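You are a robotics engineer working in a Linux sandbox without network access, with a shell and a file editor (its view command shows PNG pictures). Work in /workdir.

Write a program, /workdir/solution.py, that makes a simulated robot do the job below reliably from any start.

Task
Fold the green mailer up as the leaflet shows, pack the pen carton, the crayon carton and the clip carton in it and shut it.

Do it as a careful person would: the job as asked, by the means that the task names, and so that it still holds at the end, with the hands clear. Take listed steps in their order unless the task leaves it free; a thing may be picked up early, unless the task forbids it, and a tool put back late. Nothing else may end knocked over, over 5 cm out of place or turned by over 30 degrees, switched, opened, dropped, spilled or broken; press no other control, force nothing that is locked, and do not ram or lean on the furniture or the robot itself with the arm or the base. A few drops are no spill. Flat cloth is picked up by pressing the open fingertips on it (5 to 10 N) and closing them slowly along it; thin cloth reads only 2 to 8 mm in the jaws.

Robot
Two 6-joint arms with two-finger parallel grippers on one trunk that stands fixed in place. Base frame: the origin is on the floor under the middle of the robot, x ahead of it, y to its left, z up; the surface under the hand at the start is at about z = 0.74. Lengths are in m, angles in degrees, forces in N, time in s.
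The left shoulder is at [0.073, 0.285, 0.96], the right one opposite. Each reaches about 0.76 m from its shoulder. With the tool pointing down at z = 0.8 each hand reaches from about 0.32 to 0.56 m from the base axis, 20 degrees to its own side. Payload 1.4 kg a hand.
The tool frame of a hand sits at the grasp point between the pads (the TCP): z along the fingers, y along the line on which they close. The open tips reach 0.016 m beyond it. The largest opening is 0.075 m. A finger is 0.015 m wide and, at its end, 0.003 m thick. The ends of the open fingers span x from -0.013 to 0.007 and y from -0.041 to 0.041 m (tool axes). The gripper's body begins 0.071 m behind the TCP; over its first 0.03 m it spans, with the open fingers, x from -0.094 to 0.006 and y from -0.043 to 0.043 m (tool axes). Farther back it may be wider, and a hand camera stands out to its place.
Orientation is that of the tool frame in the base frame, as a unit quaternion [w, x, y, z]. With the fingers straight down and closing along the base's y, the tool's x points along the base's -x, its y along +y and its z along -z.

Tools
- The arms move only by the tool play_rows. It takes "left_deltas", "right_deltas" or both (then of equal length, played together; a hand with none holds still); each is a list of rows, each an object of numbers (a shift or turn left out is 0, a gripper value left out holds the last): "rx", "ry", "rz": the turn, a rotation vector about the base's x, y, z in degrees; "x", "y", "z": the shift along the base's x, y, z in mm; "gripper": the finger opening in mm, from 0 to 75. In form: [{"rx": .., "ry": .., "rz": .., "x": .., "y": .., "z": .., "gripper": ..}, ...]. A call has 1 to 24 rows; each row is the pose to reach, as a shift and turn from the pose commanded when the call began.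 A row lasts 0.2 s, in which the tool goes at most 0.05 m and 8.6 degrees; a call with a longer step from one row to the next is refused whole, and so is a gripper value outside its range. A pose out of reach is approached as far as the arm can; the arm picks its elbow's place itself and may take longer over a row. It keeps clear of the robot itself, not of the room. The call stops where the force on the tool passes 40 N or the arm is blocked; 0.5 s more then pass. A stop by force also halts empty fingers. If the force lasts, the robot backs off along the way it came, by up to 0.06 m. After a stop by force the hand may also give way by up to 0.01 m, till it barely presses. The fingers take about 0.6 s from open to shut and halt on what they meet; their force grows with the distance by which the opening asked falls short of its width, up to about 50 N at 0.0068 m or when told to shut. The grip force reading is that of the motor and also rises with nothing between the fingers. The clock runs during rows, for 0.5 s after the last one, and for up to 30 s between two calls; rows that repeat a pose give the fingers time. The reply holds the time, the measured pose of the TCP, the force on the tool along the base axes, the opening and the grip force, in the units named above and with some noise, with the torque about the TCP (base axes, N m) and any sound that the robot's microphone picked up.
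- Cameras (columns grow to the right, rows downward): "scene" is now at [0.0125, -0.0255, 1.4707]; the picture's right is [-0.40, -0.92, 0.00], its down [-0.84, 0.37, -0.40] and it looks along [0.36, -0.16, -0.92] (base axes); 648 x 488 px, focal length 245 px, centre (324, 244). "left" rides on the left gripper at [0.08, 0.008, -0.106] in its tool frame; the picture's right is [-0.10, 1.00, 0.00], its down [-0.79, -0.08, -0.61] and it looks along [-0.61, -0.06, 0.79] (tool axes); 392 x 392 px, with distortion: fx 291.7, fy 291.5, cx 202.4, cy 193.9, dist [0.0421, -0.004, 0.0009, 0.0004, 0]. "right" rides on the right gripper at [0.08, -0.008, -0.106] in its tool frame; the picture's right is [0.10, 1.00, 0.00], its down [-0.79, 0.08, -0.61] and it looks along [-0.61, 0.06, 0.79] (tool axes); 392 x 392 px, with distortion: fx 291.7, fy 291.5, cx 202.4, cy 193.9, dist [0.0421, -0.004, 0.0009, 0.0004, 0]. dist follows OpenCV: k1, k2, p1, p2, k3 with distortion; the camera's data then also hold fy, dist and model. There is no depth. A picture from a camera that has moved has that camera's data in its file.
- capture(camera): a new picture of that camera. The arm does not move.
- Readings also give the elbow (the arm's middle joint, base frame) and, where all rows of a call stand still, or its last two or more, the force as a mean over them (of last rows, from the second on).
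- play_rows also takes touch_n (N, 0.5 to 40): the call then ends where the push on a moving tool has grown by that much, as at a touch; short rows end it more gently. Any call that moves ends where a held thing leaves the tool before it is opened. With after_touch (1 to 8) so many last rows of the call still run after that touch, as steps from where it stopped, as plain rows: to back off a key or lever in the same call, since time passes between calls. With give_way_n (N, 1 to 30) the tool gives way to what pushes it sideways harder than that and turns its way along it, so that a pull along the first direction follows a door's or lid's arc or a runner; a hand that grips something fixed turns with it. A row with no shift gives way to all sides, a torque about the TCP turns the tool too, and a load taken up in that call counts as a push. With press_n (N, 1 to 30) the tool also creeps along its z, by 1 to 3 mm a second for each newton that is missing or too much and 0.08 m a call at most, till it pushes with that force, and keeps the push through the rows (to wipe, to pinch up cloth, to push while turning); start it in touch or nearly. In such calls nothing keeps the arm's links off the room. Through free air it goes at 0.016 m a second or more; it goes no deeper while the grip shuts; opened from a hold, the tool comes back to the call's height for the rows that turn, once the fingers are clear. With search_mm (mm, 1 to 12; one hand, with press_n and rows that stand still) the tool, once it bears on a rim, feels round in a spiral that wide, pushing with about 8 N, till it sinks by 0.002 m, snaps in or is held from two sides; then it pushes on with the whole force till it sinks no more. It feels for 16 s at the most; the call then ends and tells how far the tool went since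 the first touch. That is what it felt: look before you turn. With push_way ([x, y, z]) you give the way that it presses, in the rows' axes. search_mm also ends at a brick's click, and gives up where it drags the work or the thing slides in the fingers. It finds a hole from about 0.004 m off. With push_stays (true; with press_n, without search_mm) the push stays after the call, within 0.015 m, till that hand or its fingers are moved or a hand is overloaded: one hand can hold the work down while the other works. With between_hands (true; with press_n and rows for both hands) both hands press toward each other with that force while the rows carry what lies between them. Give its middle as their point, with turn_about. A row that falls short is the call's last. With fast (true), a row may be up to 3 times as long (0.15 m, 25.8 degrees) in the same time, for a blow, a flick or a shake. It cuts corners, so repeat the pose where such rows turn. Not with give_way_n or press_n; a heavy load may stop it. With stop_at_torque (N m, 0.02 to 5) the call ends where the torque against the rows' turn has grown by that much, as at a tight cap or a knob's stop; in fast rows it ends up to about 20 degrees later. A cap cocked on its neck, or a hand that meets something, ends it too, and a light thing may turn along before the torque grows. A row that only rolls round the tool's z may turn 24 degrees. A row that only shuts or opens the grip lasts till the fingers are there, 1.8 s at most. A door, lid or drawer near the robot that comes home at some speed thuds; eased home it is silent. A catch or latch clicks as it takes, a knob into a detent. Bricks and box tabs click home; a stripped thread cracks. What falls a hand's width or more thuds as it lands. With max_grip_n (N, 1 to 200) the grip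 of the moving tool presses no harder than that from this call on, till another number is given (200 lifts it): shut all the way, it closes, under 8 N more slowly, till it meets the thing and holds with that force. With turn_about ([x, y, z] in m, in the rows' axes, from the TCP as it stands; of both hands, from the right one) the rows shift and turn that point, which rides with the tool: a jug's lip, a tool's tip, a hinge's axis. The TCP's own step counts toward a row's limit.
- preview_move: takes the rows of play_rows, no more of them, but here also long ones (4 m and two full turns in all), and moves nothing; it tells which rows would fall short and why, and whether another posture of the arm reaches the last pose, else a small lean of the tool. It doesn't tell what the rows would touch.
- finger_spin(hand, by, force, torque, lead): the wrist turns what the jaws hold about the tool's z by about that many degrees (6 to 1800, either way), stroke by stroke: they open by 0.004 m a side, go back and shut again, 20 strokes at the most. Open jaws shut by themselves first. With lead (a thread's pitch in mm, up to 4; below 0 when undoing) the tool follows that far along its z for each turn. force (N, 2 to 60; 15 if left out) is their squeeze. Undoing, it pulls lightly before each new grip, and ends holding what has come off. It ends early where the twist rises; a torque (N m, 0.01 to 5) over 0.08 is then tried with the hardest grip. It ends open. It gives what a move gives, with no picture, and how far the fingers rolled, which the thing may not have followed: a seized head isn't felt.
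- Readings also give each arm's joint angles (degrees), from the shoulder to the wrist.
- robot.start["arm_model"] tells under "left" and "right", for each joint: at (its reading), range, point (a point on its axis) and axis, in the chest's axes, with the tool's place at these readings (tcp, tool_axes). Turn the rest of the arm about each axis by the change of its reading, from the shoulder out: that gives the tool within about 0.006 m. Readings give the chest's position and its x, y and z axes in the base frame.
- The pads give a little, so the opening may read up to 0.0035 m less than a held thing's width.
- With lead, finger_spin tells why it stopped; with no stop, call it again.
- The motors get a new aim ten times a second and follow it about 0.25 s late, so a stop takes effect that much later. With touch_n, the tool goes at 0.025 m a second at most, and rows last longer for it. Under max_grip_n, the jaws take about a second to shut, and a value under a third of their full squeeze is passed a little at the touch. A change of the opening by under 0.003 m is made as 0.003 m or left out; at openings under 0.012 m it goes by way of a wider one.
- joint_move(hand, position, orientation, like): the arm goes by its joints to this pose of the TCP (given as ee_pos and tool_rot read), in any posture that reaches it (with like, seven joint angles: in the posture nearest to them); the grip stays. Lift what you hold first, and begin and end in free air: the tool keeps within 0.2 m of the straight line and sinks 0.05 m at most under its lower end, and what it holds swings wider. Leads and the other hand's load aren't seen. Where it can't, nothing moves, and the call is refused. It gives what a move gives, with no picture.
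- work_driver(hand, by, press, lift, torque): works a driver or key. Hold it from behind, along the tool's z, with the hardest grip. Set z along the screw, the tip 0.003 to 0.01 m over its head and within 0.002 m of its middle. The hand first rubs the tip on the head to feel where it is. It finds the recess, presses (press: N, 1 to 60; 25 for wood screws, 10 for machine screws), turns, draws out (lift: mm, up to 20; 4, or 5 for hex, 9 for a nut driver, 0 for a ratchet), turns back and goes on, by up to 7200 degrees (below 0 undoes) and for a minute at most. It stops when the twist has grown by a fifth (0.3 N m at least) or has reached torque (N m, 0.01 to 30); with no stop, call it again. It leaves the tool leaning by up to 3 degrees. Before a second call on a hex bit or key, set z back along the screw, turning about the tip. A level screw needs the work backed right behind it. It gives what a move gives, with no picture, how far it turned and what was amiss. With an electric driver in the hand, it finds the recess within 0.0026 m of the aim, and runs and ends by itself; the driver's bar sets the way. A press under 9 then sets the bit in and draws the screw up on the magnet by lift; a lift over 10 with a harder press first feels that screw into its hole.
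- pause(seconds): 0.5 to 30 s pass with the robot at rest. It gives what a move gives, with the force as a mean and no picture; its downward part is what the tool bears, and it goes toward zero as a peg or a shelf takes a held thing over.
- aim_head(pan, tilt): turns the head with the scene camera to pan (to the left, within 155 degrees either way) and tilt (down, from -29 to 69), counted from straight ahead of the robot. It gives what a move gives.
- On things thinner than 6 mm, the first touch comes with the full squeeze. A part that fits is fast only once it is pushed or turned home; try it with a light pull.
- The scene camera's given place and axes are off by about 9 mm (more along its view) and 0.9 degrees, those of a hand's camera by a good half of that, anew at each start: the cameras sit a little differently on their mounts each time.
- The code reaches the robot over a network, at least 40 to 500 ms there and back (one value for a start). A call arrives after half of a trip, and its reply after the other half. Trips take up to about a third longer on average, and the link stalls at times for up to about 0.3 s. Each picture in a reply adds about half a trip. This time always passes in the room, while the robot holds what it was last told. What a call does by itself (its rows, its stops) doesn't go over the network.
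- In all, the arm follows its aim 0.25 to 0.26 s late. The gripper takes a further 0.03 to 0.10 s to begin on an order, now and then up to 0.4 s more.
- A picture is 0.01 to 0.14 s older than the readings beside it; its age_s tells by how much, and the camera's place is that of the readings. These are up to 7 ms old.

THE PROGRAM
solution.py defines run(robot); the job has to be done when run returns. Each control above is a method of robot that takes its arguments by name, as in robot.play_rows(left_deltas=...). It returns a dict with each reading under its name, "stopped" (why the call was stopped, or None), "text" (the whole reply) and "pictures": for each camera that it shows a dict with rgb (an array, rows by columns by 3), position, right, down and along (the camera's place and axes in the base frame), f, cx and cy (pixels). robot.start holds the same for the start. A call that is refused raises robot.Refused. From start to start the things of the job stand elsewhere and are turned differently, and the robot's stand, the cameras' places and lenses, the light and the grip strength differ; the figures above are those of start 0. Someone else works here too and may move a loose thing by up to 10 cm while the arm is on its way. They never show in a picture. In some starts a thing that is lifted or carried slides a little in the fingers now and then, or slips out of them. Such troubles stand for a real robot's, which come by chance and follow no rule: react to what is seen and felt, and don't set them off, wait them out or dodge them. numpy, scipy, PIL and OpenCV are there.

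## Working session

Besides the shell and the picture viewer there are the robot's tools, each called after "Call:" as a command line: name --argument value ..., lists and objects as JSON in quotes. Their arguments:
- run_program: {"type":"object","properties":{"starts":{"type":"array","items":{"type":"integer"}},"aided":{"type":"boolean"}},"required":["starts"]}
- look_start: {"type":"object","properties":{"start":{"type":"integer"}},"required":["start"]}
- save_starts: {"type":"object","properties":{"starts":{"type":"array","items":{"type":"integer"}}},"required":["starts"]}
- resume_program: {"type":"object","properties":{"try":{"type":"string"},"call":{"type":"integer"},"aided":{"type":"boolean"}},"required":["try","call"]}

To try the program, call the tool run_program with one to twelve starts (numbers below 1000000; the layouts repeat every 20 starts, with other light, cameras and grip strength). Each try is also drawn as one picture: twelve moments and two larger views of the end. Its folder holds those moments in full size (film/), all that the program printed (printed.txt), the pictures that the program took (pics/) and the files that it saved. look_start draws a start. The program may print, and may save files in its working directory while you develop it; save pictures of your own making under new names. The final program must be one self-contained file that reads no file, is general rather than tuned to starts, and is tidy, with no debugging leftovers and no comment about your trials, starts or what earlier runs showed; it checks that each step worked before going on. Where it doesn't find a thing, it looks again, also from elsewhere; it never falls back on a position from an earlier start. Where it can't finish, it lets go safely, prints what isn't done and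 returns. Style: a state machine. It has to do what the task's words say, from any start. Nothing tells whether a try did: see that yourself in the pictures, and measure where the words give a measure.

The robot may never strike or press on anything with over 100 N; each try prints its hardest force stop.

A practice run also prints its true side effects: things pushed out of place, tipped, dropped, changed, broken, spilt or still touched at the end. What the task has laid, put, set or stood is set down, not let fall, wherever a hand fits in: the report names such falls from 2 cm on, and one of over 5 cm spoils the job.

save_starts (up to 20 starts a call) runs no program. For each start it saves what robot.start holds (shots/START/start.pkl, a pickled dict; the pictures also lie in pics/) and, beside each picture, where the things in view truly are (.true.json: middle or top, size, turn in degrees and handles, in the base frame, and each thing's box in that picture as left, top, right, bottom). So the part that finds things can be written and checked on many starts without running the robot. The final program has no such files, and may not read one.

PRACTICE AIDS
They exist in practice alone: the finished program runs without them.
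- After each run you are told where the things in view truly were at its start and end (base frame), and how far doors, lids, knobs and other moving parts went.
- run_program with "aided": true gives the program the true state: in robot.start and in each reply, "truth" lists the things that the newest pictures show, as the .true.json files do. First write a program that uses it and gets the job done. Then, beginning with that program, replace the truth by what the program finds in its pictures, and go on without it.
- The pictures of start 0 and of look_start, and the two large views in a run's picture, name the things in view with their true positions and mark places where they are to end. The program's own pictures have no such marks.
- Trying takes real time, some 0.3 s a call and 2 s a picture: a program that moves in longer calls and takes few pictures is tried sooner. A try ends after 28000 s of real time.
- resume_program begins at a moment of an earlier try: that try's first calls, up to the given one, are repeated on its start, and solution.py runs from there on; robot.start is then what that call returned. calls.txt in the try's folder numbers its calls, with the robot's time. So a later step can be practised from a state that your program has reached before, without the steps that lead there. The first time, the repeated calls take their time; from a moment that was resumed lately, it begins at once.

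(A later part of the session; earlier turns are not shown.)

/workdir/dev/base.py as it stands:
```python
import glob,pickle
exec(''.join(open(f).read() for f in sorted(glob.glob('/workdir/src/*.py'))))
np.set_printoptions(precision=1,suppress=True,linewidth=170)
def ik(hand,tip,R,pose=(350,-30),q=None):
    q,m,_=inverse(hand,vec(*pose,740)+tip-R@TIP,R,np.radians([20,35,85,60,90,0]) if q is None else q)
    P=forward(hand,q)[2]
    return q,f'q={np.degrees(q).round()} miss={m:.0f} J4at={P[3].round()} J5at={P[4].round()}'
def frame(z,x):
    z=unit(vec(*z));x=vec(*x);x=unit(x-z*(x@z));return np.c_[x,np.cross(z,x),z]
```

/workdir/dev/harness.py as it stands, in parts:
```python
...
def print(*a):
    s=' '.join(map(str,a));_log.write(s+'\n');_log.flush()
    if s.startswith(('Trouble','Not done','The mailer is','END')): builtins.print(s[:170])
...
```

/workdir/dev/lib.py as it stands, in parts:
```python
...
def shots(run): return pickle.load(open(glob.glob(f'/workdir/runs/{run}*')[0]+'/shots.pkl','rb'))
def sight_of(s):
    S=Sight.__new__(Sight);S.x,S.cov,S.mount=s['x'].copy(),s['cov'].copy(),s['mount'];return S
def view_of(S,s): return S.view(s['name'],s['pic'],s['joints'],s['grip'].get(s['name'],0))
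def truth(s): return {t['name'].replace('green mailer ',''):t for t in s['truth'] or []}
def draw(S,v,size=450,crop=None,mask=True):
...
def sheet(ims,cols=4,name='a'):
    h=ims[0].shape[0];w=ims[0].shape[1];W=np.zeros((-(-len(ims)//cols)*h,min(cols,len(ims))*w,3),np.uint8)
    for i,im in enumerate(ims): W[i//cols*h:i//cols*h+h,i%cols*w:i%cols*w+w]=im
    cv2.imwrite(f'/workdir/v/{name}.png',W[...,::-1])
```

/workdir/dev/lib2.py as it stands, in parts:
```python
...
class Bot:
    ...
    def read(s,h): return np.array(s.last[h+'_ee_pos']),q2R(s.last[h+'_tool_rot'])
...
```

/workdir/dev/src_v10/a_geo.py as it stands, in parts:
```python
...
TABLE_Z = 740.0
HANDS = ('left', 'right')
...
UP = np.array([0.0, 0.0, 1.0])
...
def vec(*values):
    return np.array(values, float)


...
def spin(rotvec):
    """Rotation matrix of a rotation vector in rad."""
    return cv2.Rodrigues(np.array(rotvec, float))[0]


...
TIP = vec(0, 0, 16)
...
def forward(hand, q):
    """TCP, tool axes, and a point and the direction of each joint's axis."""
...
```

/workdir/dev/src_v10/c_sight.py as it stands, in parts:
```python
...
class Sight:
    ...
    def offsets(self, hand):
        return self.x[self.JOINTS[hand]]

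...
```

```bash
cd /workdir; ls runs/106 runs/106/* | head -60; sed -n 330,435p src/c_sight.py; cat dev/lib.py dev/mk2.py
```

```text
def table_edge(view):
    """How far ahead of the robot the light table top begins, as far as the trunk lets that be seen."""
    xs, ys = np.meshgrid(np.arange(150, 420, 2.0), np.arange(-400, 341, 10.0), indexing='ij')
    pixels = view.project(np.stack([xs, ys, np.full_like(xs, TABLE_Z)], -1))
    light, green = view.sample(view.light, pixels), view.sample(view.green, pixels) > Sight.GREEN
    bare = light > 0.7 * np.percentile(light[~green], 80)
    first = (bare | green).argmax(0)
    shown = np.flatnonzero(bare[first, np.arange(len(first))])
    if len(shown) < 10:
        raise Trouble('the edge of the table is not to be seen')
    return theilslopes(xs[first[shown], 0], ys[0, shown], method='joint').intercept


def find_fingertip(image, guess, half=34):
    """The upper end of the dark finger near a guessed pixel, or None."""
    x0, y0 = np.round(guess).astype(int) - half
    window = cv2.resize(np.float32(image[y0:y0 + 2 * half + 12, x0:x0 + 2 * half]), None, fx=4, fy=4)
    ground, finger = np.median(window[:half * 2]), np.percentile(window, 4)
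    _, labels, stats, _ = cv2.connectedComponentsWithStats(np.uint8(window < (ground + finger) / 2))
    rooted = [i for i in np.unique(labels[-1]) if i and stats[i, cv2.CC_STAT_TOP] > 0]
    if not rooted or ground - finger < 15:
        return None
    rows, cols = np.nonzero(labels == max(rooted, key=lambda i: stats[i, cv2.CC_STAT_AREA]))
    top = rows < rows.min() + 8
    return vec(x0, y0) + (vec(cols[top].mean(), rows.min()) + 0.5) / 4 - 0.5


CARTONS = {'pen': (150, 45, 16), 'crayon': (95, 52, 16), 'clip': (62, 40, 18)}
CARTON_HUES = {'pen': (233, 14), 'crayon': (22, 9), 'clip': (0, 11)}


def carton_colour(view, name):
    """Mask of the pixels in this carton's colour, with the table's tint taken out."""
    pale = view.rgb.min(2)
    white = np.median(view.rgb[(pale >= np.percentile(pale, 70)) & (pale <= np.percentile(pale, 92))], 0) + 1
    hue, saturation, value = cv2.split(cv2.cvtColor(np.float32(view.rgb * white.mean() / white), cv2.COLOR_RGB2HSV))
    middle, width = CARTON_HUES[name]
    mask = np.uint8((np.abs((hue - middle + 180) % 360 - 180) < width) & (saturation > 0.4) & (value > 32))
    return cv2.morphologyEx(mask, cv2.MORPH_OPEN, np.ones((3, 3))) if view.name in HANDS else mask


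def colour_spots(view, name, height):
    """Where the pixels in this carton's colour lie, if they are at this height."""
    return view.meet(np.argwhere(carton_colour(view, name))[:, ::-1], height)


class Carton:
    """A carton that lies on a face: its middle, the heading of its length, and its size as it lies."""

    def __init__(self, centre, heading, size):
        self.centre, self.heading, self.size = centre, heading, vec(*size)

    def on_edge(self):
        return self.size[2] > self.size[1]

    def corners(self):
        signs = np.array([(i, j, k) for i in (-1, 1) for j in (-1, 1) for k in (-1, 1)])
        return self.centre + (signs * self.size / 2) @ spin(UP * self.heading).T


def fit_carton(view, pixels, size):
    """Lay a box of this size over the hull of these pixels; gives the Carton and its misfit in mm."""
    height = TABLE_Z + size[2] / 2
    ground = view.meet(pixels, height)[:, :2]
    (x, y), (a, b), angle = cv2.minAreaRect(np.float32(ground))
    heading = np.radians(angle + 90 * (b > a))
    turns = np.arange(24) * np.pi / 12
    along = np.diff(view.project(vec([x, y, height], [x + np.cos(heading), y + np.sin(heading), height])), axis=0)[0]
    turns += np.arctan2(along[1], along[0])
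    ways = np.c_[np.cos(turns), np.sin(turns)]
    ends = pixels[np.argmax(pixels @ ways.T, 0)]
    open_to_view = view.shows(ends + 2 * ways, 1)
    if open_to_view.sum() < 15:
        return None, np.inf
    ways, extent = ways[open_to_view], (ends * ways).sum(1)[open_to_view]
    mm = np.linalg.norm(vec(x, y, height) - view.eye) / view.focal[0]

    def misses(p):
        outline = view.project(Carton(vec(p[0], p[1], height), p[2], size).corners())
        return np.r_[(outline @ ways.T).max(0) - extent - p[3], 2 * (p[3] - 0.8)]
    best = least_squares(misses, [x, y, heading, 0.8], loss='soft_l1', x_scale=[1, 1, 0.02, 0.3])
    return Carton(vec(*best.x[:2], height), best.x[2], size), mm * np.sqrt(np.mean(best.fun ** 2))


def find_carton(view, name):
    """The carton of this name where it lies on the table, or None."""
    length, width, height = CARTONS[name]
    rows, cols = np.nonzero(carton_colour(view, name))
    pixels = np.c_[cols, rows].astype(float)
    ground = view.meet(pixels, TABLE_Z + height / 2)[:, :2]
    near = (np.abs(ground - (480, 0)) < (400, 750)).all(1)
    pixels, cells = pixels[near], np.int32((ground[near] - (80, -750)) / 4)
    plan = np.zeros((201, 376), np.uint8)
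    plan[cells[:, 0], cells[:, 1]] = 1
    stances = ((length, width, height), 0), ((length, height, width), 1), ((width, height, length), 1.5)
    best, least = None, 3.5
    for gap in (9, 25):                                   # glare may cut a carton's colour in two
        labels = cv2.connectedComponents(cv2.dilate(plan, np.ones((gap, gap))))[1][cells[:, 0], cells[:, 1]]
        for label in np.flatnonzero(np.bincount(labels) >= 25):
            for size, doubt in stances:
                carton, misfit = fit_carton(view, pixels[labels == label], size)
                if misfit + doubt < least:
                    best, least = carton, misfit + doubt
    return best
import glob,pickle,sys
exec(''.join(open(f).read() for f in sorted(glob.glob('/workdir/src/*.py'))))
np.set_printoptions(precision=1,suppress=True,linewidth=170)
def shots(run): return pickle.load(open(glob.glob(f'/workdir/runs/{run}*')[0]+'/shots.pkl','rb'))
def sight_of(s):
    S=Sight.__new__(Sight);S.x,S.cov,S.mount=s['x'].copy(),s['cov'].copy(),s['mount'];return S
def view_of(S,s): return S.view(s['name'],s['pic'],s['joints'],s['grip'].get(s['name'],0))
def truth(s): return {t['name'].replace('green mailer ',''):t for t in s['truth'] or []}
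def draw(S,v,size=450,crop=None,mask=True):
    S.place(v);im=np.clip(v.rgb,0,255).astype(np.uint8).copy()
    if mask: im[v.mask>0]=im[v.mask>0]*0.7+np.array([60,0,0])
    k=3;im=cv2.resize(im,None,fx=k,fy=k,interpolation=cv2.INTER_CUBIC)
    for p in v.project(S.shape().edges()[0]):
        if np.abs(p).max()<3000: cv2.circle(im,tuple(((p+0.5)*k).astype(int).tolist()),1,(255,0,255),-1)
    if v.name=='scene':
        c=(v.project(vec(S.pose[0]+40,S.pose[1],760))*k).astype(int);r=int(v.focal[0]*0.45*k)
        im=im[max(c[1]-r,0):c[1]+r,max(c[0]-r,0):c[0]+r]
    return cv2.resize(im,(size,size),interpolation=cv2.INTER_AREA)
def sheet(ims,cols=4,name='a'):
    h=ims[0].shape[0];w=ims[0].shape[1];W=np.zeros((-(-len(ims)//cols)*h,min(cols,len(ims))*w,3),np.uint8)
    for i,im in enumerate(ims): W[i//cols*h:i//cols*h+h,i%cols*w:i%cols*w+w]=im
    cv2.imwrite(f'/workdir/v/{name}.png',W[...,::-1])
import sys,glob,pickle
a=sys.argv[1:]
src=''.join(open(f).read() for f in sorted(glob.glob('src/*.py'))+['dev/harness.py',f'dev/{a[0]}.py'])
st=None
if len(a)>1:
    run=glob.glob(f'runs/{a[1]}*')[0];st=pickle.load(open(run+'/states.pkl','rb'))[a[2]];print('resume',run.split('/')[1],pickle.loads(st)['n'])
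open('solution.py','w').write(src+f'\nSTATE={st!r}\n')ls: cannot access 'runs/106': No such file or directory
ls: cannot access 'runs/106/*': No such file or directory
```

```bash
cd /workdir; ls -d runs/10[3-9]*; ls runs/106*3009* | head; cat runs/106*3009*/printed.txt; grep -n -i "stop" runs/106*3009*/calls.txt | head; cat dev/harness.py
```

```text
runs/103_start1002
runs/103_start1003
runs/103_start1005
runs/103_start1006
runs/103_start1007
runs/103_start1008
runs/103_start1009
runs/103_start1011
runs/104_start1001
runs/104_start1009
runs/104_start1012
runs/104_start1013
runs/104_start1014
runs/104_start1015
runs/104_start1016
runs/104_start1017
runs/104_start1018
runs/104_start1019
runs/105_start1017
runs/105_start1018
runs/105_start2000
runs/105_start2004
runs/105_start2006
runs/105_start2007
runs/105_start2009
runs/105_start2018
runs/106_start3001
runs/106_start3002
runs/106_start3003
runs/106_start3005
runs/106_start3008
runs/106_start3009
runs/106_start3010
runs/106_start3011
runs/106_start3016
runs/106_start3018
calls.txt
film
film.png
pics
printed.txt
solution.py
Trouble in "front wall": a move was broken off: stopped in row 3 (left hand): the force on the tool passed its limit at 40 N (the readings are from after the stop); the commanded pose is now the measured one
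Trouble in "front wall": the front wall stands at only 64 degrees
Trouble in "front wall": the front wall stands at only 67 degrees
Trouble in "front wall": the front wall stands at only 66 degrees
Not done: the left side wall is not locked; the right side wall is not locked; the pen carton is not packed; the crayon carton is not packed; the clip carton is not packed; the lid is not shut.
import pickle,builtins
_log=open('log.txt','w')
def print(*a):
    s=' '.join(map(str,a));_log.write(s+'\n');_log.flush()
    if s.startswith(('Trouble','Not done','The mailer is','END')): builtins.print(s[:170])
np.set_printoptions(precision=1,suppress=True,linewidth=170)
class Count:
    def __init__(s,r): s.r=r;s.n=0;s.start=r.start;s.Refused=r.Refused;s.truth={};s.log=[]
    def __getattr__(s,k):
        def f(**kw):
            s.n+=1;r=getattr(s.r,k)(**kw)
            if k=='capture':
                for t in r.get('truth',[]): s.truth[t['name'].replace('green mailer ','')]=t
            elif k!='preview_move':
                s.truth={}
                odd={a:b for a,b in r.items() if a not in s.start and 'allow' not in a and 'mean' not in a and 'pressing' not in a and a not in('truth','stops so far','stopped','text','pictures')}
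                if odd: print('  !!',s.n,str(odd)[:230])
            return r
        return f
AB=lambda n:''.join(w[0] for w in n.split()) if n!='lid' else 'lid'
class Dev(Job):
    states={};shots=[];verbose=True
    def ckpt(s,name):
        d={k:v for k,v in vars(s).items() if k not in('robot','sight','hands') and not callable(v)}
        name+='+'*sum(k.rstrip('+')==name for k in s.states)
        s.states[name]=pickle.dumps(dict(n=s.robot.n,sight=vars(s.sight),arms={h:vars(a) for h,a in s.hands.arms.items()},reply=dict(s.hands.reply,pictures=None,truth=None),job=d))
        pickle.dump(s.states,open('states.pkl','wb'))
    def picture(s,c):
        r=s.robot.capture(camera=c);p=r['pictures'][c];j=s.hands.joints()
        s.shots.append(dict(n=s.robot.n,name=c,pic=p,joints=j,truth=r.get('truth'),x=s.sight.x.copy(),cov=s.sight.cov.copy(),mount=s.sight.mount,grip={h:s.hands.opening(h) for h in HANDS}))
        return s.sight.view(c,p,j,s.hands.opening(c) if c in HANDS else 0)
    def note_trouble(s,e):
        import traceback;print('   at',[f.name for f in traceback.extract_tb(e.__traceback__)][1:])
        for c in ('scene','left','right'): s.picture(c)
        print('   ',s.tline());s.troubles=getattr(s,'troubles',0)+1
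        if s.troubles>s.patience: raise KeyboardInterrupt
    patience=4
    def tr(s): return {n:t['now'] for n,t in s.robot.truth.items() if 'now' in t}
    def tline(s):
        b=s.robot.truth.get('green mailer')
        return ' '.join(f'{AB(n)}={a:.0f}' for n,a in sorted(s.tr().items()) if abs(a)>1.5)+(f" @{b['centre'][0]*1000:.0f},{b['centre'][1]*1000:.0f},{b['yaw']+90:.0f}"+(f" tilt{b['tilt']}" if b['tilt'] else '') if b else '')
    def note(s,tag,hand,finger=0,cams=None):
        if not s.verbose: return
        for c in cams or (hand,): s.picture(c)
        T=s.tr();o=' '.join(f'{AB(n)}={a:.0f}' for n,a in sorted(T.items()) if abs(a-s.seen.get(n,0))>2.5);b=s.robot.truth.get('green mailer')
        s.seen=dict(s.seen,**{n:a for n,a in T.items() if abs(a-s.seen.get(n,0))>2.5})
        print('   ',tag,o,f"@{b['centre'][0]*1000:.0f},{b['centre'][1]*1000:.0f},{b['yaw']+90:.0f}"+(f" tilt{b['tilt']}" if b['tilt'] else '') if b else '','|',hand[0],s.hands.tip(hand,finger).round().astype(int),'F',s.felt(hand).round().astype(int),f'g{s.hands.opening(hand):.0f}')
    def felt(s,hand):
        H=s.hands;q=read_joints(H.reply,hand);qc=inverse(hand,*H.arms[hand].cmd,q)[0];p,R,P,A=forward(hand,q)
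        w=1/(JOINT_DRAG*JOINT_STIFFNESS);J=np.cross(A,p+R@TIP-P)
        return H.frame()[1].T@np.linalg.lstsq(J*w[:,None],(qc-q)*JOINT_STIFFNESS*w,rcond=None)[0]
    def track(s,*guesses,**kw):
        import sys
        f=Job.track(s,*guesses,**kw);T=s.tr();E=s.sight.angles;b=s.robot.truth.get('green mailer')
        o=' '.join(f'{AB(n)}={T[n]:.0f}'+(f'~{E[n]:.0f}' if abs(T[n]-E[n])>3.5 else '') for n in sorted(T) if abs(T[n]-E[n])>3.5 or abs(T[n]-s.seen.get(n,0))>2.5)
        s.seen=dict(s.seen,**{n:a for n,a in T.items() if abs(a-s.seen.get(n,0))>2.5});P=s.sight.pose*[1,1,57.3]
        d=P-(b['centre'][0]*1000,b['centre'][1]*1000,b['yaw']+90) if b else P*0
        print('  L '+sys._getframe(1+(sys._getframe(1).f_code.co_name=='look')).f_code.co_name,o,f'@{P[0]:.0f},{P[1]:.0f},{P[2]:.0f} d{d[0]:.0f},{d[1]:.0f},{d[2]:.0f} {f:.2f}'+(f" tilt{b['tilt']}" if b and b['tilt'] else ''))
        return f
    seen={}
def run(robot):
    r=Count(robot)
    if STATE:
        d=pickle.loads(STATE);r.n=d['n'];r.start=dict(d['reply'],pictures=robot.start.get('pictures'))
        j=Dev.__new__(Dev);j.robot=r;j.sight=Sight.__new__(Sight);vars(j.sight).update(d['sight']);j.hands=Hands(r,j.sight);j.visits=Counter();vars(j).update(d['job'])
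        for h in HANDS: vars(j.hands.arms[h]).update(d['arms'][h])
    else: j=Dev(r)
    try: job(j)
    except Trouble as e:
        import traceback;print('TROUBLE',e,[f.name for f in traceback.extract_tb(e.__traceback__)][3:])
        for c in ('scene','left','right'): j.picture(c)
        print(j.tline())
    except KeyboardInterrupt: print('END of patience')
    finally:
        print('END',r.n,j.tline())
        pickle.dump(j.shots,open('shots.pkl','wb'))
```

```bash
cd /workdir; ls -d runs/105*2009*; sed -n '/## front wall/,/## ears/p' runs/105*2009*/log.txt | cut -c1-260 | head -90
```

```text
runs/105_start2009
## front wall 140
  L approach bw=61 @429,-44,1 d6,-1,0 0.78
  L inspect  @397,-38,-1 d6,-0,1 0.73
  L approach bw=55 lid=-9 tf=-1 @397,-38,-1 d6,-0,1 0.78
  L hold  @397,-38,-1 d6,-0,1 0.70
    held at [-2.2  3.2  1.8]
    engaged fw=23 @392,-38,-2 | r [-119  -61   10] F [ 3  1 -5] g50
    up fw=66 @399,-43,2 tilt3 | r [-66 -68  57] F [4 0 1] g37
  L flatten_front lid=-9~-13 @405,-41,2 d6,2,-0 0.63 tilt3
  L flatten_front fw=117~123 lid=-9~-13 @414,-47,7 d6,-0,0 0.84
  !! 167 {'stopped in row 3 (left hand)': 'the force on the tool passed its limit at 40 N (the readings are from after the stop); the commanded pose is now the measured one'}
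Trouble in "front wall": a move was broken off: stopped in row 3 (left hand): the force on the tool passed its limit at 40 N (the readings are from after the stop); the commanded pose is now the measured one
   at ['state_front_wall', 'flatten_front', 'move', 'play', 'send']
    bw=56 fw=132 lid=-9 rlw=18 @416,-48,9
## recover 170
  L state_recover fw=70~124 @430,-51,14 d5,-0,0 0.72
  L inspect  @430,-51,14 d5,-0,0 0.92
## front wall 191
  L approach  @431,-51,14 d6,0,0 0.96
  L inspect  @398,-39,5 d4,1,0 0.85
  L approach  @399,-40,6 d5,0,1 0.90
  L inspect  @388,-36,2 d4,0,1 0.80
  L approach  @388,-36,2 d4,0,1 0.77
  L hold  @389,-35,2 d5,1,1 0.73
    held at [-2.6  3.1  2.5]
    engaged  @384,-36,1 | r [-81 -67  52] F [ 2  1 -4] g42
    up fw=91 @384,-36,1 | r [-57 -64  64] F [ 3  1 -2] g39
  L flatten_front fw=91~68 @389,-36,2 d5,0,1 0.88
  L flatten_front fw=134~68 lid=-9~-14 @390,-36,2 d6,0,1 0.95
Trouble in "front wall": the front wall stands at only 68 degrees
   at ['state_front_wall', 'flatten_front', 'require']
    bw=52 fw=134 lid=-9 rlw=18 @384,-36,1
## recover 230
  L state_recover  @390,-37,2 d5,0,1 0.84
  L inspect  @390,-37,2 d5,0,1 0.83
## front wall 255
  L approach fw=74 lid=-9~-13 @390,-36,2 d5,1,1 0.90
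  L hold lid=-9~-13 @390,-37,2 d5,0,1 0.74
    held at [-3.4  2.1  2.6]
    engaged  @385,-37,1 | r [-74 -67  54] F [ 1  0 -1] g39
    up fw=82 @385,-37,1 | r [-66 -66  57] F [1 0 2] g39
  L flatten_front fw=82~67 lid=-9~-13 @390,-37,2 d5,0,1 0.86
  L flatten_front fw=134~118 lid=-9~-13 @390,-37,2 d4,0,0 0.81
    over fw=144 lfe=-18 rfe=-18 @386,-37,2 | r [  1 -68  45] F [  8   2 -13] g34
    flat fw=159 lfe=-69 rfe=-69 @386,-37,2 | r [  9 -70  29] F [-12  -9  16] g34
    eased fw=152 lfe=-53 rfe=-53 @386,-37,2 | r [  6 -68  37] F [0 0 0] g34
  L inspect lfe=-34 rfe=-34 @391,-38,2 d4,0,0 0.88
## ears 296
```

```bash
cd /workdir; sed -n 150,172p runs/105_start2009/calls.txt | cut -c1-250; cat > /tmp/a.py <<'E'
exec(open('/workdir/dev/lib.py').read())
for s in shots('105_start2009'):
    if 150<s['n']<172:
        S=sight_of(s);T=truth(s);b=T.get('green mailer')
        pose=vec(b['centre'][0]*1000+6,b['centre'][1]*1000,np.radians(b['yaw']+90)) if b else S.pose
        out=[]
        for h in HANDS:
            p,R=forward(h,s['joints'][h]+S.offsets(h))[:2];t=p+R@TIP
            out.append((t-vec(pose[0],pose[1],TABLE_Z))@spin(UP*pose[2]))
        print(s['n'],s['name'],pose*[1,1,57.3],*out,T.get('front wall',{}).get('now'))
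ims=[draw(sight_of(s),view_of(sight_of(s),s),mask=False) for s in shots('105_start2009') if 165<s['n']<171]
sheet(ims)
E
python3 /tmp/a.py; for r in runs/10[2-5]*; do echo $r; grep -A12 "^## front wall" $r/log.txt | grep -E "engaged|over|flat " | cut -c1-100 | head -3; done 2>/dev/null | head -130
```

```text
150 194.3 s capture
151 197.1 s play_rows
152 197.2 s capture
153 199.3 s play_rows
154 201.2 s play_rows
155 204.9 s play_rows
156 208.7 s play_rows
157 208.8 s capture
158 211.2 s play_rows
159 213.2 s play_rows
160 214.2 s play_rows
161 214.2 s capture
162 216.2 s play_rows
163 216.3 s capture
164 216.4 s capture
165 217.8 s play_rows
166 217.9 s capture
167 219.4 s play_rows
168 219.4 s capture
169 219.6 s capture
170 219.6 s capture
171 221.4 s play_rows
172 224.2 s play_rows
152 scene [397. -38.  -2.] [ 34.1   7.1 123.1] [ -43.7 -258.   170.7] 21.2
157 scene [397. -38.  -2.] [30.6  9.4  4.8] [ -43.2 -258.3  171.3] 21.2
161 right [398. -38.  -2.] [29.6  9.3  4.6] [-95.2 -63.6  18.3] 23.4
163 scene [405. -43.   2.] [29.2  9.3  6. ] [-61.3 -61.9  65.6] 65.9
164 scene [405. -43.   2.] [29.2  9.3  6. ] [-61.3 -61.9  65.6] 65.8
166 scene [414. -47.   7.] [29.1  9.6  4.6] [-16.5 -62.6  56.6] 117.0
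168 scene [421. -48.   9.] [27.2  5.9  9. ] [ -6.5 -60.2  48.4] 132.1
169 left [422. -48.   9.] [26.2  6.1  9. ] [ -7.5 -60.1  48.4] 131.6
170 right [422. -48.   9.] [26.2  6.1  9. ] [ -7.5 -60.1  48.4] 131.6
runs/102_start1000
    engaged  @381,-45,1 | r [-118  -61    7] F [ 2  0 -2] g50
    over fw=141 lfe=-10 rfe=-10 @401,-55,10 | r [-12 -62  37] F [ 8  0 -9] g34
    flat fw=153 lfe=-49 rfe=-49 @401,-55,10 | r [ -6 -63  28] F [-3 -5  4] g34
runs/102_start1004
    engaged  @378,62,2 | r [-118  -64    9] F [ 2  0 -1] g50
    over fw=141 lfe=-11 rfe=-11 @387,57,6 | r [-14 -64  37] F [  9   1 -11] g35
    flat fw=155 lfe=-57 rfe=-57 @387,57,6 | r [ -8 -65  26] F [-5 -9 10] g35
runs/102_start1009
    engaged fw=25 @422,-43,0 | r [-116  -60    7] F [ 2  0 -3] g50
## recover 155
    engaged  @400,-35,3 | r [-83 -68  51] F [ 1  1 -3] g42
runs/102_start1010
    engaged  @378,-30,3 | r [-118  -62    9] F [ 3  1 -3] g50
    over fw=141 lfe=-12 rfe=-12 @397,-40,12 | r [-15 -62  36] F [  9   0 -10] g35
    flat fw=154 lfe=-54 rfe=-54 @397,-40,12 | r [ -9 -63  26] F [-1 -5  1] g35
runs/103_start1002
    engaged  @375,56,3 | r [-115  -61    9] F [ 2  0 -2] g50
    over fw=142 lfe=-13 rfe=-13 @377,56,4 | r [-13 -64  38] F [  9   1 -11] g36
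    flat fw=157 lfe=-63 rfe=-63 @377,55,4 | r [ -7 -65  26] F [-6 -9 11] g35
runs/103_start1003
    engaged fw=23 @378,4,1 | r [-118  -62    8] F [ 2  0 -1] g50
    over fw=141 lfe=-11 rfe=-11 @398,-4,11 | r [-11 -63  37] F [ 7  0 -9] g35
    flat fw=156 lfe=-59 rfe=-59 @398,-4,11 | r [ -4 -64  26] F [-5 -6 10] g35
runs/103_start1005
    engaged  @379,-35,0 | r [-117  -61    9] F [1 0 0] g50
    over fw=141 lfe=-11 rfe=-11 @395,-43,8 | r [-11 -63  38] F [  8   0 -10] g35
    flat fw=154 lfe=-54 rfe=-54 @395,-43,8 | r [ -5 -64  28] F [-4 -6  5] g35
runs/103_start1006
    engaged  @390,-36,-2 | r [-117  -62   10] F [ 3  1 -4] g50
    over fw=142 lfe=-12 rfe=-12 @402,-43,4 | r [-14 -63  37] F [ 10   1 -12] g34
    flat fw=154 lfe=-52 rfe=-52 @402,-43,4 | r [ -9 -63  27] F [-3 -6  5] g34
runs/103_start1007
    engaged fw=24 @377,-37,0 | r [-116  -60    7] F [ 2  0 -2] g51
    over fw=142 lfe=-15 rfe=-15 @394,-46,9 | r [-11 -61  40] F [  8   0 -10] g35
    flat fw=157 lfe=-63 rfe=-63 @394,-46,9 | r [ -4 -62  27] F [-6 -7  9] g35
runs/103_start1008
    engaged fw=25 @388,-46,0 | r [-117  -61   13] F [ 3  1 -4] g50
    over fw=141 lfe=-11 rfe=-11 @402,-53,8 | r [-12 -62  37] F [ 8  0 -9] g36
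    flat fw=154 lfe=-54 rfe=-54 @402,-53,8 | r [ -6 -63  27] F [-5 -6  6] g35
runs/103_start1009
runs/103_start1011
    engaged  @376,-33,-1 | r [-117  -61    9] F [ 2  0 -2] g50
    over fw=142 lfe=-14 rfe=-14 @390,-41,6 | r [ -9 -62  39] F [  8   0 -11] g35
    flat fw=156 lfe=-60 rfe=-60 @390,-41,6 | r [ -2 -63  28] F [-7 -7 12] g35
runs/104_start1001
    engaged fw=24 @394,-35,2 | r [-116  -62   10] F [ 3  1 -3] g50
    over fw=142 lfe=-13 rfe=-13 @406,-40,8 | r [-18 -64  35] F [ 10   1 -11] g34
    flat fw=153 lfe=-50 rfe=-50 @406,-41,8 | r [-13 -64  27] F [ 0 -5  0] g34
runs/104_start1009
    engaged  @381,-37,-3 | r [-121  -57    9] F [ 4  0 -6] g50
    over fw=142 lfe=-14 rfe=-14 @396,-46,5 | r [ -9 -60  42] F [  9   0 -13] g36
runs/104_start1012
    engaged  @391,-44,-1 | r [-116  -63   11] F [ 2  0 -2] g50
    over fw=141 lfe=-12 rfe=-12 @402,-49,4 | r [-15 -64  38] F [ 10   1 -12] g34
    flat fw=154 lfe=-51 rfe=-51 @402,-49,4 | r [-10 -64  29] F [-3 -6  3] g34
runs/104_start1013
    engaged  @390,9,1 | r [-118  -63   11] F [ 2  0 -1] g50
    over fw=141 lfe=-11 rfe=-11 @401,4,7 | r [-16 -64  36] F [  9   0 -11] g35
    flat fw=154 lfe=-55 rfe=-55 @401,4,7 | r [-11 -65  26] F [-4 -7  6] g35
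runs/104_start1014
    engaged fw=24 @372,-41,-2 | r [-115  -60   12] F [1 0 0] g50
    over fw=143 lfe=-16 rfe=-16 @385,-49,4 | r [ -6 -62  41] F [  8   0 -11] g35
    flat fw=159 lfe=-69 rfe=-69 @385,-49,4 | r [  2 -63  27] F [-8 -8 12] g35
runs/104_start1015
    engaged fw=23 @383,-37,0 | r [-118  -59    8] F [ 3  0 -4] g50
    over fw=140 lfe=-10 rfe=-10 @399,-45,8 | r [-11 -61  38] F [ 7 -1 -8] g35
    flat fw=155 lfe=-55 rfe=-55 @400,-45,8 | r [ -5 -62  27] F [-5 -7  8] g35
runs/104_start1016
    engaged  @387,9,-2 | r [-116  -60    8] F [ 3  1 -4] g50
    over fw=142 lfe=-13 rfe=-13 @390,7,-1 | r [-12 -64  38] F [  9   1 -12] g36
    flat fw=154 lfe=-53 rfe=-53 @390,7,-1 | r [ -7 -64  29] F [ -6 -10   8] g35
runs/104_start1017
    engaged fw=24 @391,-44,-1 | r [-117  -61    9] F [ 2  0 -2] g51
    over fw=141 lfe=-12 rfe=-12 @407,-52,7 | r [-13 -62  37] F [ 8  0 -9] g35
    flat fw=154 lfe=-53 rfe=-53 @407,-52,7 | r [ -8 -63  27] F [-3 -6  4] g35
runs/104_start1018
runs/104_start1019
    engaged fw=23 @380,-33,0 | r [-116  -61    8] F [ 2  1 -1] g50
    over fw=143 lfe=-15 rfe=-15 @394,-41,7 | r [-12 -61  38] F [  9   1 -11] g36
    flat fw=158 lfe=-66 rfe=-66 @395,-41,7 | r [ -6 -62  26] F [-5 -7  6] g35
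runs/105_start1017
    engaged  @389,-45,-1 | r [-117  -62   11] F [ 2  0 -1] g50
    over fw=141 lfe=-12 rfe=-12 @403,-52,6 | r [-12 -63  38] F [  8   0 -10] g35
    flat fw=155 lfe=-58 rfe=-58 @404,-52,6 | r [ -6 -64  27] F [-3 -6  3] g35
runs/105_start1018
    engaged fw=24 @399,-27,1 | r [-118  -64   10] F [ 3  1 -3] g50
    over fw=141 lfe=-11 rfe=-11 @417,-35,9 | r [-18 -64  36] F [ 10   1 -12] g35
    flat fw=153 lfe=-49 rfe=-49 @417,-35,9 | r [-13 -64  27] F [-1 -5  2] g35
runs/105_start2000
    engaged fw=24 @381,-44,2 | r [-117  -60    7] F [ 3  1 -4] g50
    over fw=141 lfe=-10 rfe=-10 @401,-53,11 | r [-11 -61  39] F [ 8  0 -9] g36
    flat fw=154 lfe=-52 rfe=-52 @401,-53,11 | r [ -4 -62  28] F [-3 -5  3] g36
runs/105_start2004
    engaged  @371,61,4 | r [-118  -61    9] F [ 2  0 -2] g50
    over fw=141 lfe=-11 rfe=-11 @383,55,10 | r [-13 -62  38] F [  9   1 -11] g35
    flat fw=155 lfe=-58 rfe=-58 @383,55,10 | r [ -7 -63  27] F [-5 -8  9] g35
runs/105_start2006
    engaged  @391,-33,-1 | r [-117  -62    9] F [ 3  1 -4] g50
    over fw=141 lfe=-10 rfe=-10 @405,-41,6 | r [-17 -63  36] F [ 10   1 -11] g34
    flat fw=153 lfe=-49 rfe=-49 @405,-41,6 | r [-12 -63  27] F [-2 -6  4] g34
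runs/105_start2007
    engaged fw=24 @378,-37,0 | r [-118  -61   12] F [ 4  1 -7] g50
    over fw=142 lfe=-13 rfe=-13 @397,-45,10 | r [-10 -62  38] F [ 7  0 -8] g36
    flat fw=156 lfe=-61 rfe=-61 @397,-45,10 | r [ -3 -63  27] F [-6 -6  9] g36
runs/105_start2009
    engaged fw=23 @392,-38,-2 | r [-119  -61   10] F [ 3  1 -5] g50
    engaged  @384,-36,1 | r [-81 -67  52] F [ 2  1 -4] g42
    engaged  @385,-37,1 | r [-74 -67  54] F [ 1  0 -1] g39
runs/105_start2018
    engaged  @401,-30,0 | r [-119  -63   10] F [ 2  0 -2] g50
    over fw=141 lfe=-11 rfe=-11 @416,-37,7 | r [-18 -64  37] F [ 10   1 -12] g35
    flat fw=154 lfe=-52 rfe=-52 @416,-37,7 | r [-13 -64  28] F [-2 -6  3] g35
```

View /workdir/v/a.png

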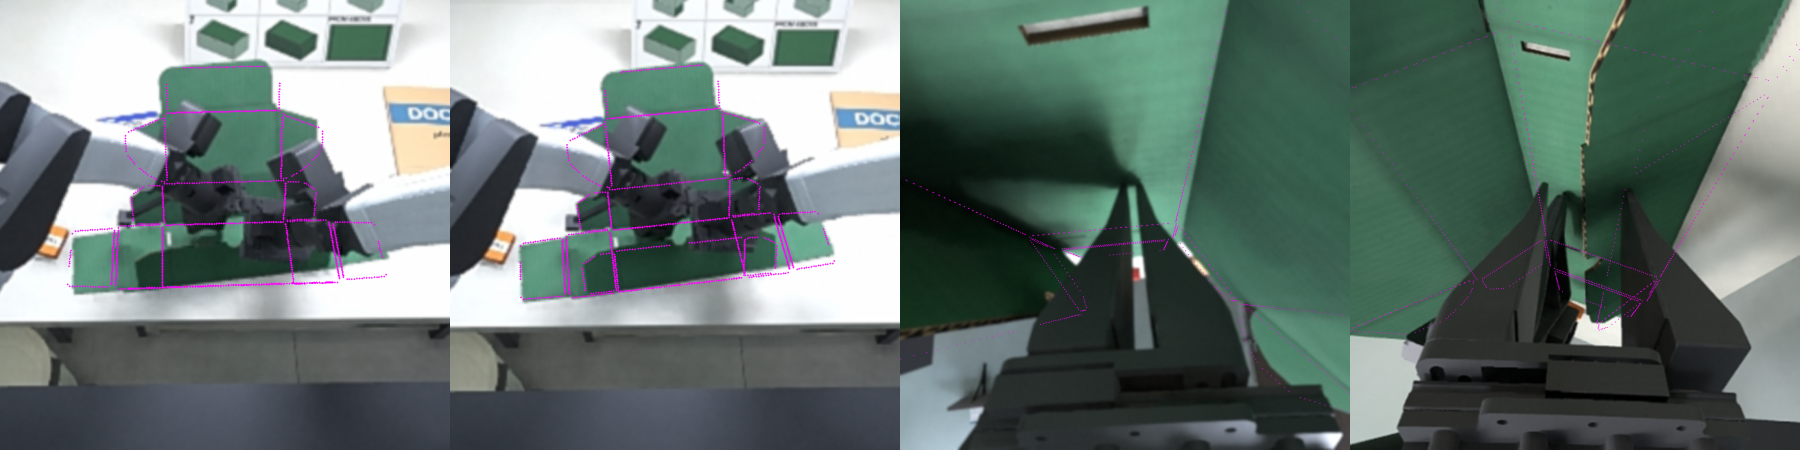

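```bash
cd /workdir; cat dev/stub.py; cat src/a_geo.py | sed -n 1,151p
```

```text
exec(open('/workdir/dev/chk.py').read())
import sys,json,traceback
def where(): return '>'.join(f.name for f in traceback.extract_stack()[2:] if f.name not in('run','<module>','play','send','where','move','swing','report','sim','scan'))[-50:]
class FH(Hands):
    def __init__(s,robot,sight):
        Hands.__init__(s,robot,sight);s.q={h:a.q for h,a in s.arms.items()};s.g={h:75 for h in HANDS};s.msgs={};s.rows=0
    def joints(s): return dict(s.q)
    def tool(s,hand,planned=False): return Hands.tool(s,hand,True)
    def opening(s,hand): return s.fake.get(hand,max(s.arms[hand].grip,4.5))
    fake={}
    def press(s,*a): pass
    def ease(s,h): pass
    def resync(s,h): pass
    def report(s,k,v):
        k=(where(),k);s.msgs[k]=min(v,s.msgs.get(k,1e9))
    def play(s,rows,options=None):
        free=traceback.extract_stack()[-2].name=='swing';n=len(next(iter(rows.values())));s.rows+=n;s.sounds.append('click')
        REC.append((options,{h:np.array([np.r_[q,g] for q,g in r]) for h,r in rows.items()}))
        o,A=s.frame();fr=fold_frames(s.sight.angles)
        for i in range(n):
            for h in rows: s.q[h],s.g[h]=rows[h][i]
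            sp={h:spheres(h,s.q[h]) for h in HANDS}
            gap=(np.linalg.norm(sp['left'][:,None]-sp['right'],axis=-1)-KO[:,4][:,None]-KO[:,4]).min()
            if gap<8: s.report('gap',gap)
            for h in rows:
                q=s.q[h];body=(np.maximum(sp[h][:,0]-163,sp[h][:,2]-842)-KO[:,4]).min()
                if body<8: s.report(h[0]+' robot',body)
                if np.degrees(q[2])<30: s.report(h[0]+' J3',np.degrees(q[2]))
                if free:
                    C,T=cloud(s.g[h]);p,R=forward(h,q)[:2];X=(p+C@R.T-o)@A
                    if X[:,2].min()<22: s.report(h[0]+' low',X[:,2].min())
                    for k,nm in enumerate(NAMES):
                        L=(X-fr[nm][1])@fr[nm][0];c=np.clip(np.round(L[:,:2]*2+700),0,1399).astype(int)
                        d=np.hypot(DM[k][c[:,1],c[:,0]],np.maximum(np.abs(L[:,2]-1.5)-1.5,0))
                        if d.min()<8: s.report(f'{h[0]} {T[d.argmin()]}>{AB(nm)}',d.min())
class FJ(Job):
    def __init__(s,start,things):
        s.robot=s;s.start=start;s.n=0;s.sight=Sight(start);s.hands=FH(s,s.sight);Job_init(s);s.T=things
    def aim_head(s,**k): pass
    def note(s,*a): pass
    def ckpt(s,*a): pass
    def note_trouble(s,e): raise e
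    def settle(s,hand,name):
        s.look_down(hand,s.into_mailer(hand,0,0,4));s.packed.append(name);s.hands.move(**{hand: Goal(mirrored(hand, -25, 235, 120), s.hands.planned(hand).axes, 75)})
    def picture(s,c): return c
    def track(s,g=(),*a,**k):
        s.sight.expect(s.locked,1);s.sight.expect(g[0] if g else {},1);return 1
    def survey(s):
        t=s.T['green mailer'];s.sight.loosen((t['centre'][0]*1000,t['centre'][1]*1000,np.radians(t['yaw']+90)));s.home=s.sight.pose.copy()
        s.hands.swing(**{hand: s.over_table(hand, 270, 400, 200, 70, 0, 15) for hand in HANDS})
        s.sight.fit_fingertips=lambda *a:1;s.sight.fit=lambda *a:1;s.sight.green_share=lambda *a:0
        s.C={n:Carton(vec(*s.T[n+' carton']['centre'])*1000,np.radians(s.T[n+' carton']['yaw']),CARTONS[n]) for n in CARTONS}
        if len(sys.argv)>2: s.C['pen'].centre[:2]+=eval(sys.argv[2])
    def draw_near(s,hand,c):
        Job.draw_near(s,hand,c);o,A=s.hands.frame();c.centre[:2]=(o+A@s.hands.tip(hand))[:2]
    def pick_up(s,hand,grasp,width):
        s.hands.fake={hand:width};Job.pick_up(s,hand,grasp,width)
    def pack(s,n):
        Job.pack(s,n);s.hands.fake={}
def Job_init(s):
    s.edge=None
    import inspect
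    s.home,s.locked,s.packed,s.unsure=None,{},[],();s.visits=Counter();s.Refused=KeyError;s.tries=__import__('collections').Counter()
_print=print
def sim(k):
    global find_carton,print,table_edge
    things={}
    for f in glob.glob(f'/workdir/shots/{k}/pics/*.true.json'):
        for t in json.load(open(f))['things']: things[t['name']]=t
    j=FJ(pickle.load(open(f'/workdir/shots/{k}/start.pkl','rb')),things);log=[]
    find_carton=lambda v,n,level=0:j.C[n]
    table_edge=lambda v:[190,174,190,240,239,191,180,243,228,291,192,197,178,184,199,190,182,227,281,191][k]
    print=lambda *a:log.append(' '.join(map(str,a)))
    try: j.run()
    except Trouble as e: _print('TROUBLE',e,[f.name for f in traceback.extract_tb(e.__traceback__)][2:])
    print=_print
    print('==',k,'rows',j.hands.rows,'drawn',sum(l.endswith('True') for l in log),[l for l in log if 'rouble' in l or 'not done' in l.lower()][:3])
    w={}
    for (a,b),v in j.hands.msgs.items(): w.setdefault(a,[]).append(f'{b}:{v:.0f}')
    for a,b in w.items():
        if (a,str(b)) not in SEEN: print('  ',a,' '.join(b))
        SEEN.add((a,str(b)))
SEEN=set();REC=[]
for k in eval(sys.argv[1]): sim(k)
pickle.dump(REC,open('/tmp/rec.pkl','wb'))
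"""Fold the green mailer, pack the three cartons in it and shut it.

Lengths are in mm and angles in degrees, except joint angles (rad). Work is
planned in the mailer's frame: u from the front wall toward the lid, v to the
left, z up from the table.
"""
import re
from collections import Counter

import cv2
import numpy as np
from scipy.ndimage import map_coordinates
from scipy.optimize import least_squares
from scipy.spatial.transform import Rotation
from scipy.stats import theilslopes

TABLE_Z = 740.0
HANDS = ('left', 'right')
SIDE = {'left': 1, 'right': -1}
OTHER = {'left': 'right', 'right': 'left'}
AHEAD = {'front': -1, 'back': 1}
UP = np.array([0.0, 0.0, 1.0])


class Trouble(Exception):
    """A step cannot go on as planned."""


class Slipped(Trouble):
    """A move ended in this row because what lay between the fingers gave way."""

    def __init__(self, row):
        super().__init__('what was held has left the fingers')
        self.row = row


# ------------------------------------------------------------------ geometry

def vec(*values):
    return np.array(values, float)


def unit(v):
    return v / (np.linalg.norm(v, axis=-1, keepdims=True) + 1e-12)


def spin(rotvec):
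    """Rotation matrix of a rotation vector in rad."""
    return cv2.Rodrigues(np.array(rotvec, float))[0]


def turn(*rotvec):
    """Rotation matrix of a rotation vector in degrees."""
    return spin(np.radians(rotvec))


def rotvec(R):
    return Rotation.from_matrix(R).as_rotvec()


def aim(yaw=0.0, ahead=0.0, left=0.0):
    """Tool axes with the fingers down, yawed, then tipped toward +u and +v."""
    return turn(left, -ahead, 0) @ turn(0, 0, yaw) @ np.diag([-1.0, 1.0, -1.0])


def twist_about(axes, points):
    """Twists (shift, turn) of unit turns about these axes through these points."""
    return np.hstack([np.cross(points, axes), axes])


def twist_along(axes):
    return np.hstack([axes, np.zeros_like(axes)])


# ------------------------------------------------------------ arm kinematics

JOINT_AT = vec([0, 0, 0], [20, 0, 0], [20, 0, 264], [-40, 0, 509], [-40, 0, 583], [-40, 0, 618.3])
TCP_AT = vec(4, 0, 749.4)
JOINT_ZERO = np.radians([0, 0, 0, 0, 90, 0])
JOINT_MIN = np.radians([-148, -88, 2, -88, 2, -118])
JOINT_MAX = np.radians([173, 118, 175, 88, 178, 118])
JOINT_STIFFNESS = vec(80, 80, 80, 10, 10, 10) * 1000        # N mm / rad
JOINT_DRAG = np.radians([0.2, 0.62, 0.4, 0.27, 0.36, 0.25])  # lag due to friction
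TIP = vec(0, 0, 16)


def shoulder(hand):
    return vec(60, 300 * SIDE[hand], 960)


def forward(hand, q):
    """TCP, tool axes, and a point and the direction of each joint's axis."""
    s = -SIDE[hand]
    local = vec([0, 0, s], [0, 1, 0], [0, 1, 0], [0, 1, 0], [s, 0, 0], [0, 0, s])
    R, t = np.eye(3), shoulder(hand)
    points, axes = [], []
    for at, axis, angle in zip(JOINT_AT, local, q - JOINT_ZERO):
        points.append(R @ at + t)
        axes.append(R @ axis)
        R = R @ spin(axis * angle)
        t = points[-1] - R @ at
    return R @ TCP_AT + t, R, np.array(points), np.array(axes)


def inverse(hand, p, R, q, point=(0, 0, 0), shift=0.0, margin=0.0):
    """Joint angles near q that bring this point of the tool to p with the tool's axes R.

    Where a joint's range ends, the place comes first. Also gives the misses in mm
    and degrees. `shift` is what the true joint angles exceed the read ones by.
    """
    low, high = JOINT_MIN + margin, JOINT_MAX - margin
    q = np.clip(q, low, high)
    for lever in (200, 25):
        for _ in range(30):
            p_now, R_now, points, axes = forward(hand, q + shift)
            p_now = p_now + R_now @ point
            miss = np.r_[p - p_now, lever * rotvec(R @ R_now.T)]
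            J = np.vstack([np.cross(axes, p_now - points).T, lever * axes.T])
            pull = J.T @ miss
            J[:, ((q <= low) & (pull < 0)) | ((q >= high) & (pull > 0))] = 0
            step = np.linalg.solve(J.T @ J + 100 * np.eye(6), J.T @ miss)
            if np.abs(step).max() < 2e-5:
                break
            q = np.clip(q + step * min(1, 0.4 / np.abs(step).max()), low, high)
        if np.linalg.norm(miss) < 0.5:
            break
    return q, np.linalg.norm(miss[:3]), np.degrees(np.linalg.norm(miss[3:]) / lever)


def levers(hand, q, point):
    """How this point of the tool moves with each joint."""
    p, R, points, axes = forward(hand, q)
    return np.cross(axes, p + R @ point - points)


def compliance(hand, q, point):
    """How far this point of the tool gives per newton."""
    J = levers(hand, q, point)
    return J.T @ (J / JOINT_STIFFNESS[:, None])


def read_pose(reply, hand):
    w, x, y, z = reply[hand + '_tool_rot']
    return 1000 * vec(*reply[hand + '_ee_pos']), Rotation.from_quat([x, y, z, w]).as_matrix()


def read_joints(reply, hand):
    q = np.radians(np.delete(reply[hand + '_joint angles'], 2))
    return inverse(hand, *read_pose(reply, hand), q)[0]
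```

```bash
cd /workdir; cat dev/chk.py | head -70
```

```text
exec(open('/workdir/dev/base.py').read())
KO=np.load('/workdir/dev/ko.npy')
KN='tip f1 f2 corner corner rail root motor cam stalk J5m l5 J4 fore fore elbow'.split()
def frames(hand,q):
    s=-SIDE[hand];local=vec([0,0,s],[0,1,0],[0,1,0],[0,1,0],[s,0,0],[0,0,s]);R,t=np.eye(3),vec(60,-300*s,960);F=[]
    for at,axis,angle in zip(JOINT_AT,local,q-JOINT_ZERO):
        p=R@at+t;R=R@spin(axis*angle);t=p-R@at;F.append((R,p))
    F.append((R,R@TCP_AT+t));return F
def spheres(h,q):
    F=frames(h,q);return np.array([F[int(k[0])][0]@k[1:4]+F[int(k[0])][1] for k in KO])
def cloud(w):
    P=[];T=[]
    for s in (-1,1):
        for d in np.arange(0,97,4.):
            xm=max(-7-.8*d,-73)
            for x in np.linspace(xm,7,2+int((7-xm)/6)):
                for y in (max(0,.25*(d-50)),3+.28*d*(1-.5*(7-x)/(7-xm))): P.append((x,s*(w/2+y),16-d));T.append('f%+d'%s if d>14 else 'tip%+d'%s)
    for x in np.linspace(-94,6,11):
        for y in np.linspace(-43,43,9):
            for z in (-71,-100): P.append((x,y,z));T.append('body')
    for s in (-1,1):
        for x in (-60,-30,5): P.append((x,s*(w/2+32),-108));T.append('root')
    for a in np.radians(np.arange(0,360,30)):
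        for z in (-115,-135,-160): P.append((-44+33*np.cos(a),33*np.sin(a),z));T.append('motor')
    for x in (66,94):
        for y in (-22,22):
            for z in (-100,-125): P.append((x,y,z));T.append('cam')
    for x in (20,40,60): P.append((x,0,-120));T.append('cam')
    return np.array(P),np.array(T)
from scipy.ndimage import distance_transform_edt
DM=[distance_transform_edt(PANEL_MAP!=i)/2 for i in range(len(NAMES))]
AB=lambda n:''.join(w[0] for w in n.split()) if n not in('lid','base') else n
def fake(pose):
    H=Hands.__new__(Hands);S=Sight.__new__(Sight);S.x=np.zeros(60);S.x[S.POSE]=pose[0],pose[1],np.radians(pose[2]);H.sight=S;return H
def check(tag,angles,pose=(380,-30,0),near=12,**goals):
    H=fake(pose);o,A=H.frame();sp={};out=f'{tag}:';fr=fold_frames(angles)
    for h,g in goals.items():
        try: q=H.posture(h,g)
        except Trouble as e: out+=f' [{h[0]} IK {str(e)[-36:]}]';continue
        pt=TIP+vec(0,g.finger*g.grip/2,0);p,R,P,Ax=forward(h,q);J=np.cross(Ax,p+R@pt-P)
        qc=q+J@(A@g.force)/JOINT_STIFFNESS;sp[h]=[spheres(h,q),spheres(h,qc)]
        lim=np.degrees(np.minimum(np.minimum(q,qc)-JOINT_MIN,JOINT_MAX-np.maximum(q,qc)));lim[2]=min(lim[2],np.degrees(q[2])-35)
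        body=min(np.maximum(s[:,0]-163,s[:,2]-842).__sub__(KO[:,4]).min() for s in sp[h])
        C,T=cloud(g.grip);X=(p+C@R.T-o)@A;hits={}
        for i,n in enumerate(NAMES):
            L=(X-fr[n][1])@fr[n][0];c=np.clip(np.round(L[:,:2]*2+700),0,1399).astype(int)
            d=np.hypot(DM[i][c[:,1],c[:,0]],np.maximum(np.abs(L[:,2]-1.5)-1.5,0))
            if abs(fr[n][0][2,2])>.999 and fr[n][1][2]<1: continue
            for part in set(T):
                m=d[T==part].min()
                if m<near: hits[f'{part}>{AB(n)}']=m
        low={part:X[T==part,2].min() for part in('cam','body','root','motor')};lp=min(low,key=low.get)
        out+=f' [{h[0]}'+(f' J{lim.argmin()+1}lim{lim.min():.0f}' if lim.min()<12 else '')+(f' robot{body:.0f}' if body<40 else '')+(f' {lp}z{low[lp]:.0f}' if low[lp]<35 else '')+''.join(f' {k}:{v:.0f}' for k,v in sorted(hits.items()))+']'
    if len(sp)==2:
        gs=[(np.linalg.norm(a[:,None]-b,axis=-1)-KO[:,4][:,None]-KO[:,4]).min() for a in sp['left'] for b in sp['right']]
        out+=f' gap {gs[0]:.0f}/{min(gs):.0f}'
        a,b=sp['left'][np.argmin(gs)//2],sp['right'][np.argmin(gs)%2];k=(np.linalg.norm(a[:,None]-b,axis=-1)-KO[:,4][:,None]-KO[:,4]).argmin();out+=f' ({KN[k//len(KO)]}-{KN[k%len(KO)]})'
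    print(out)
```

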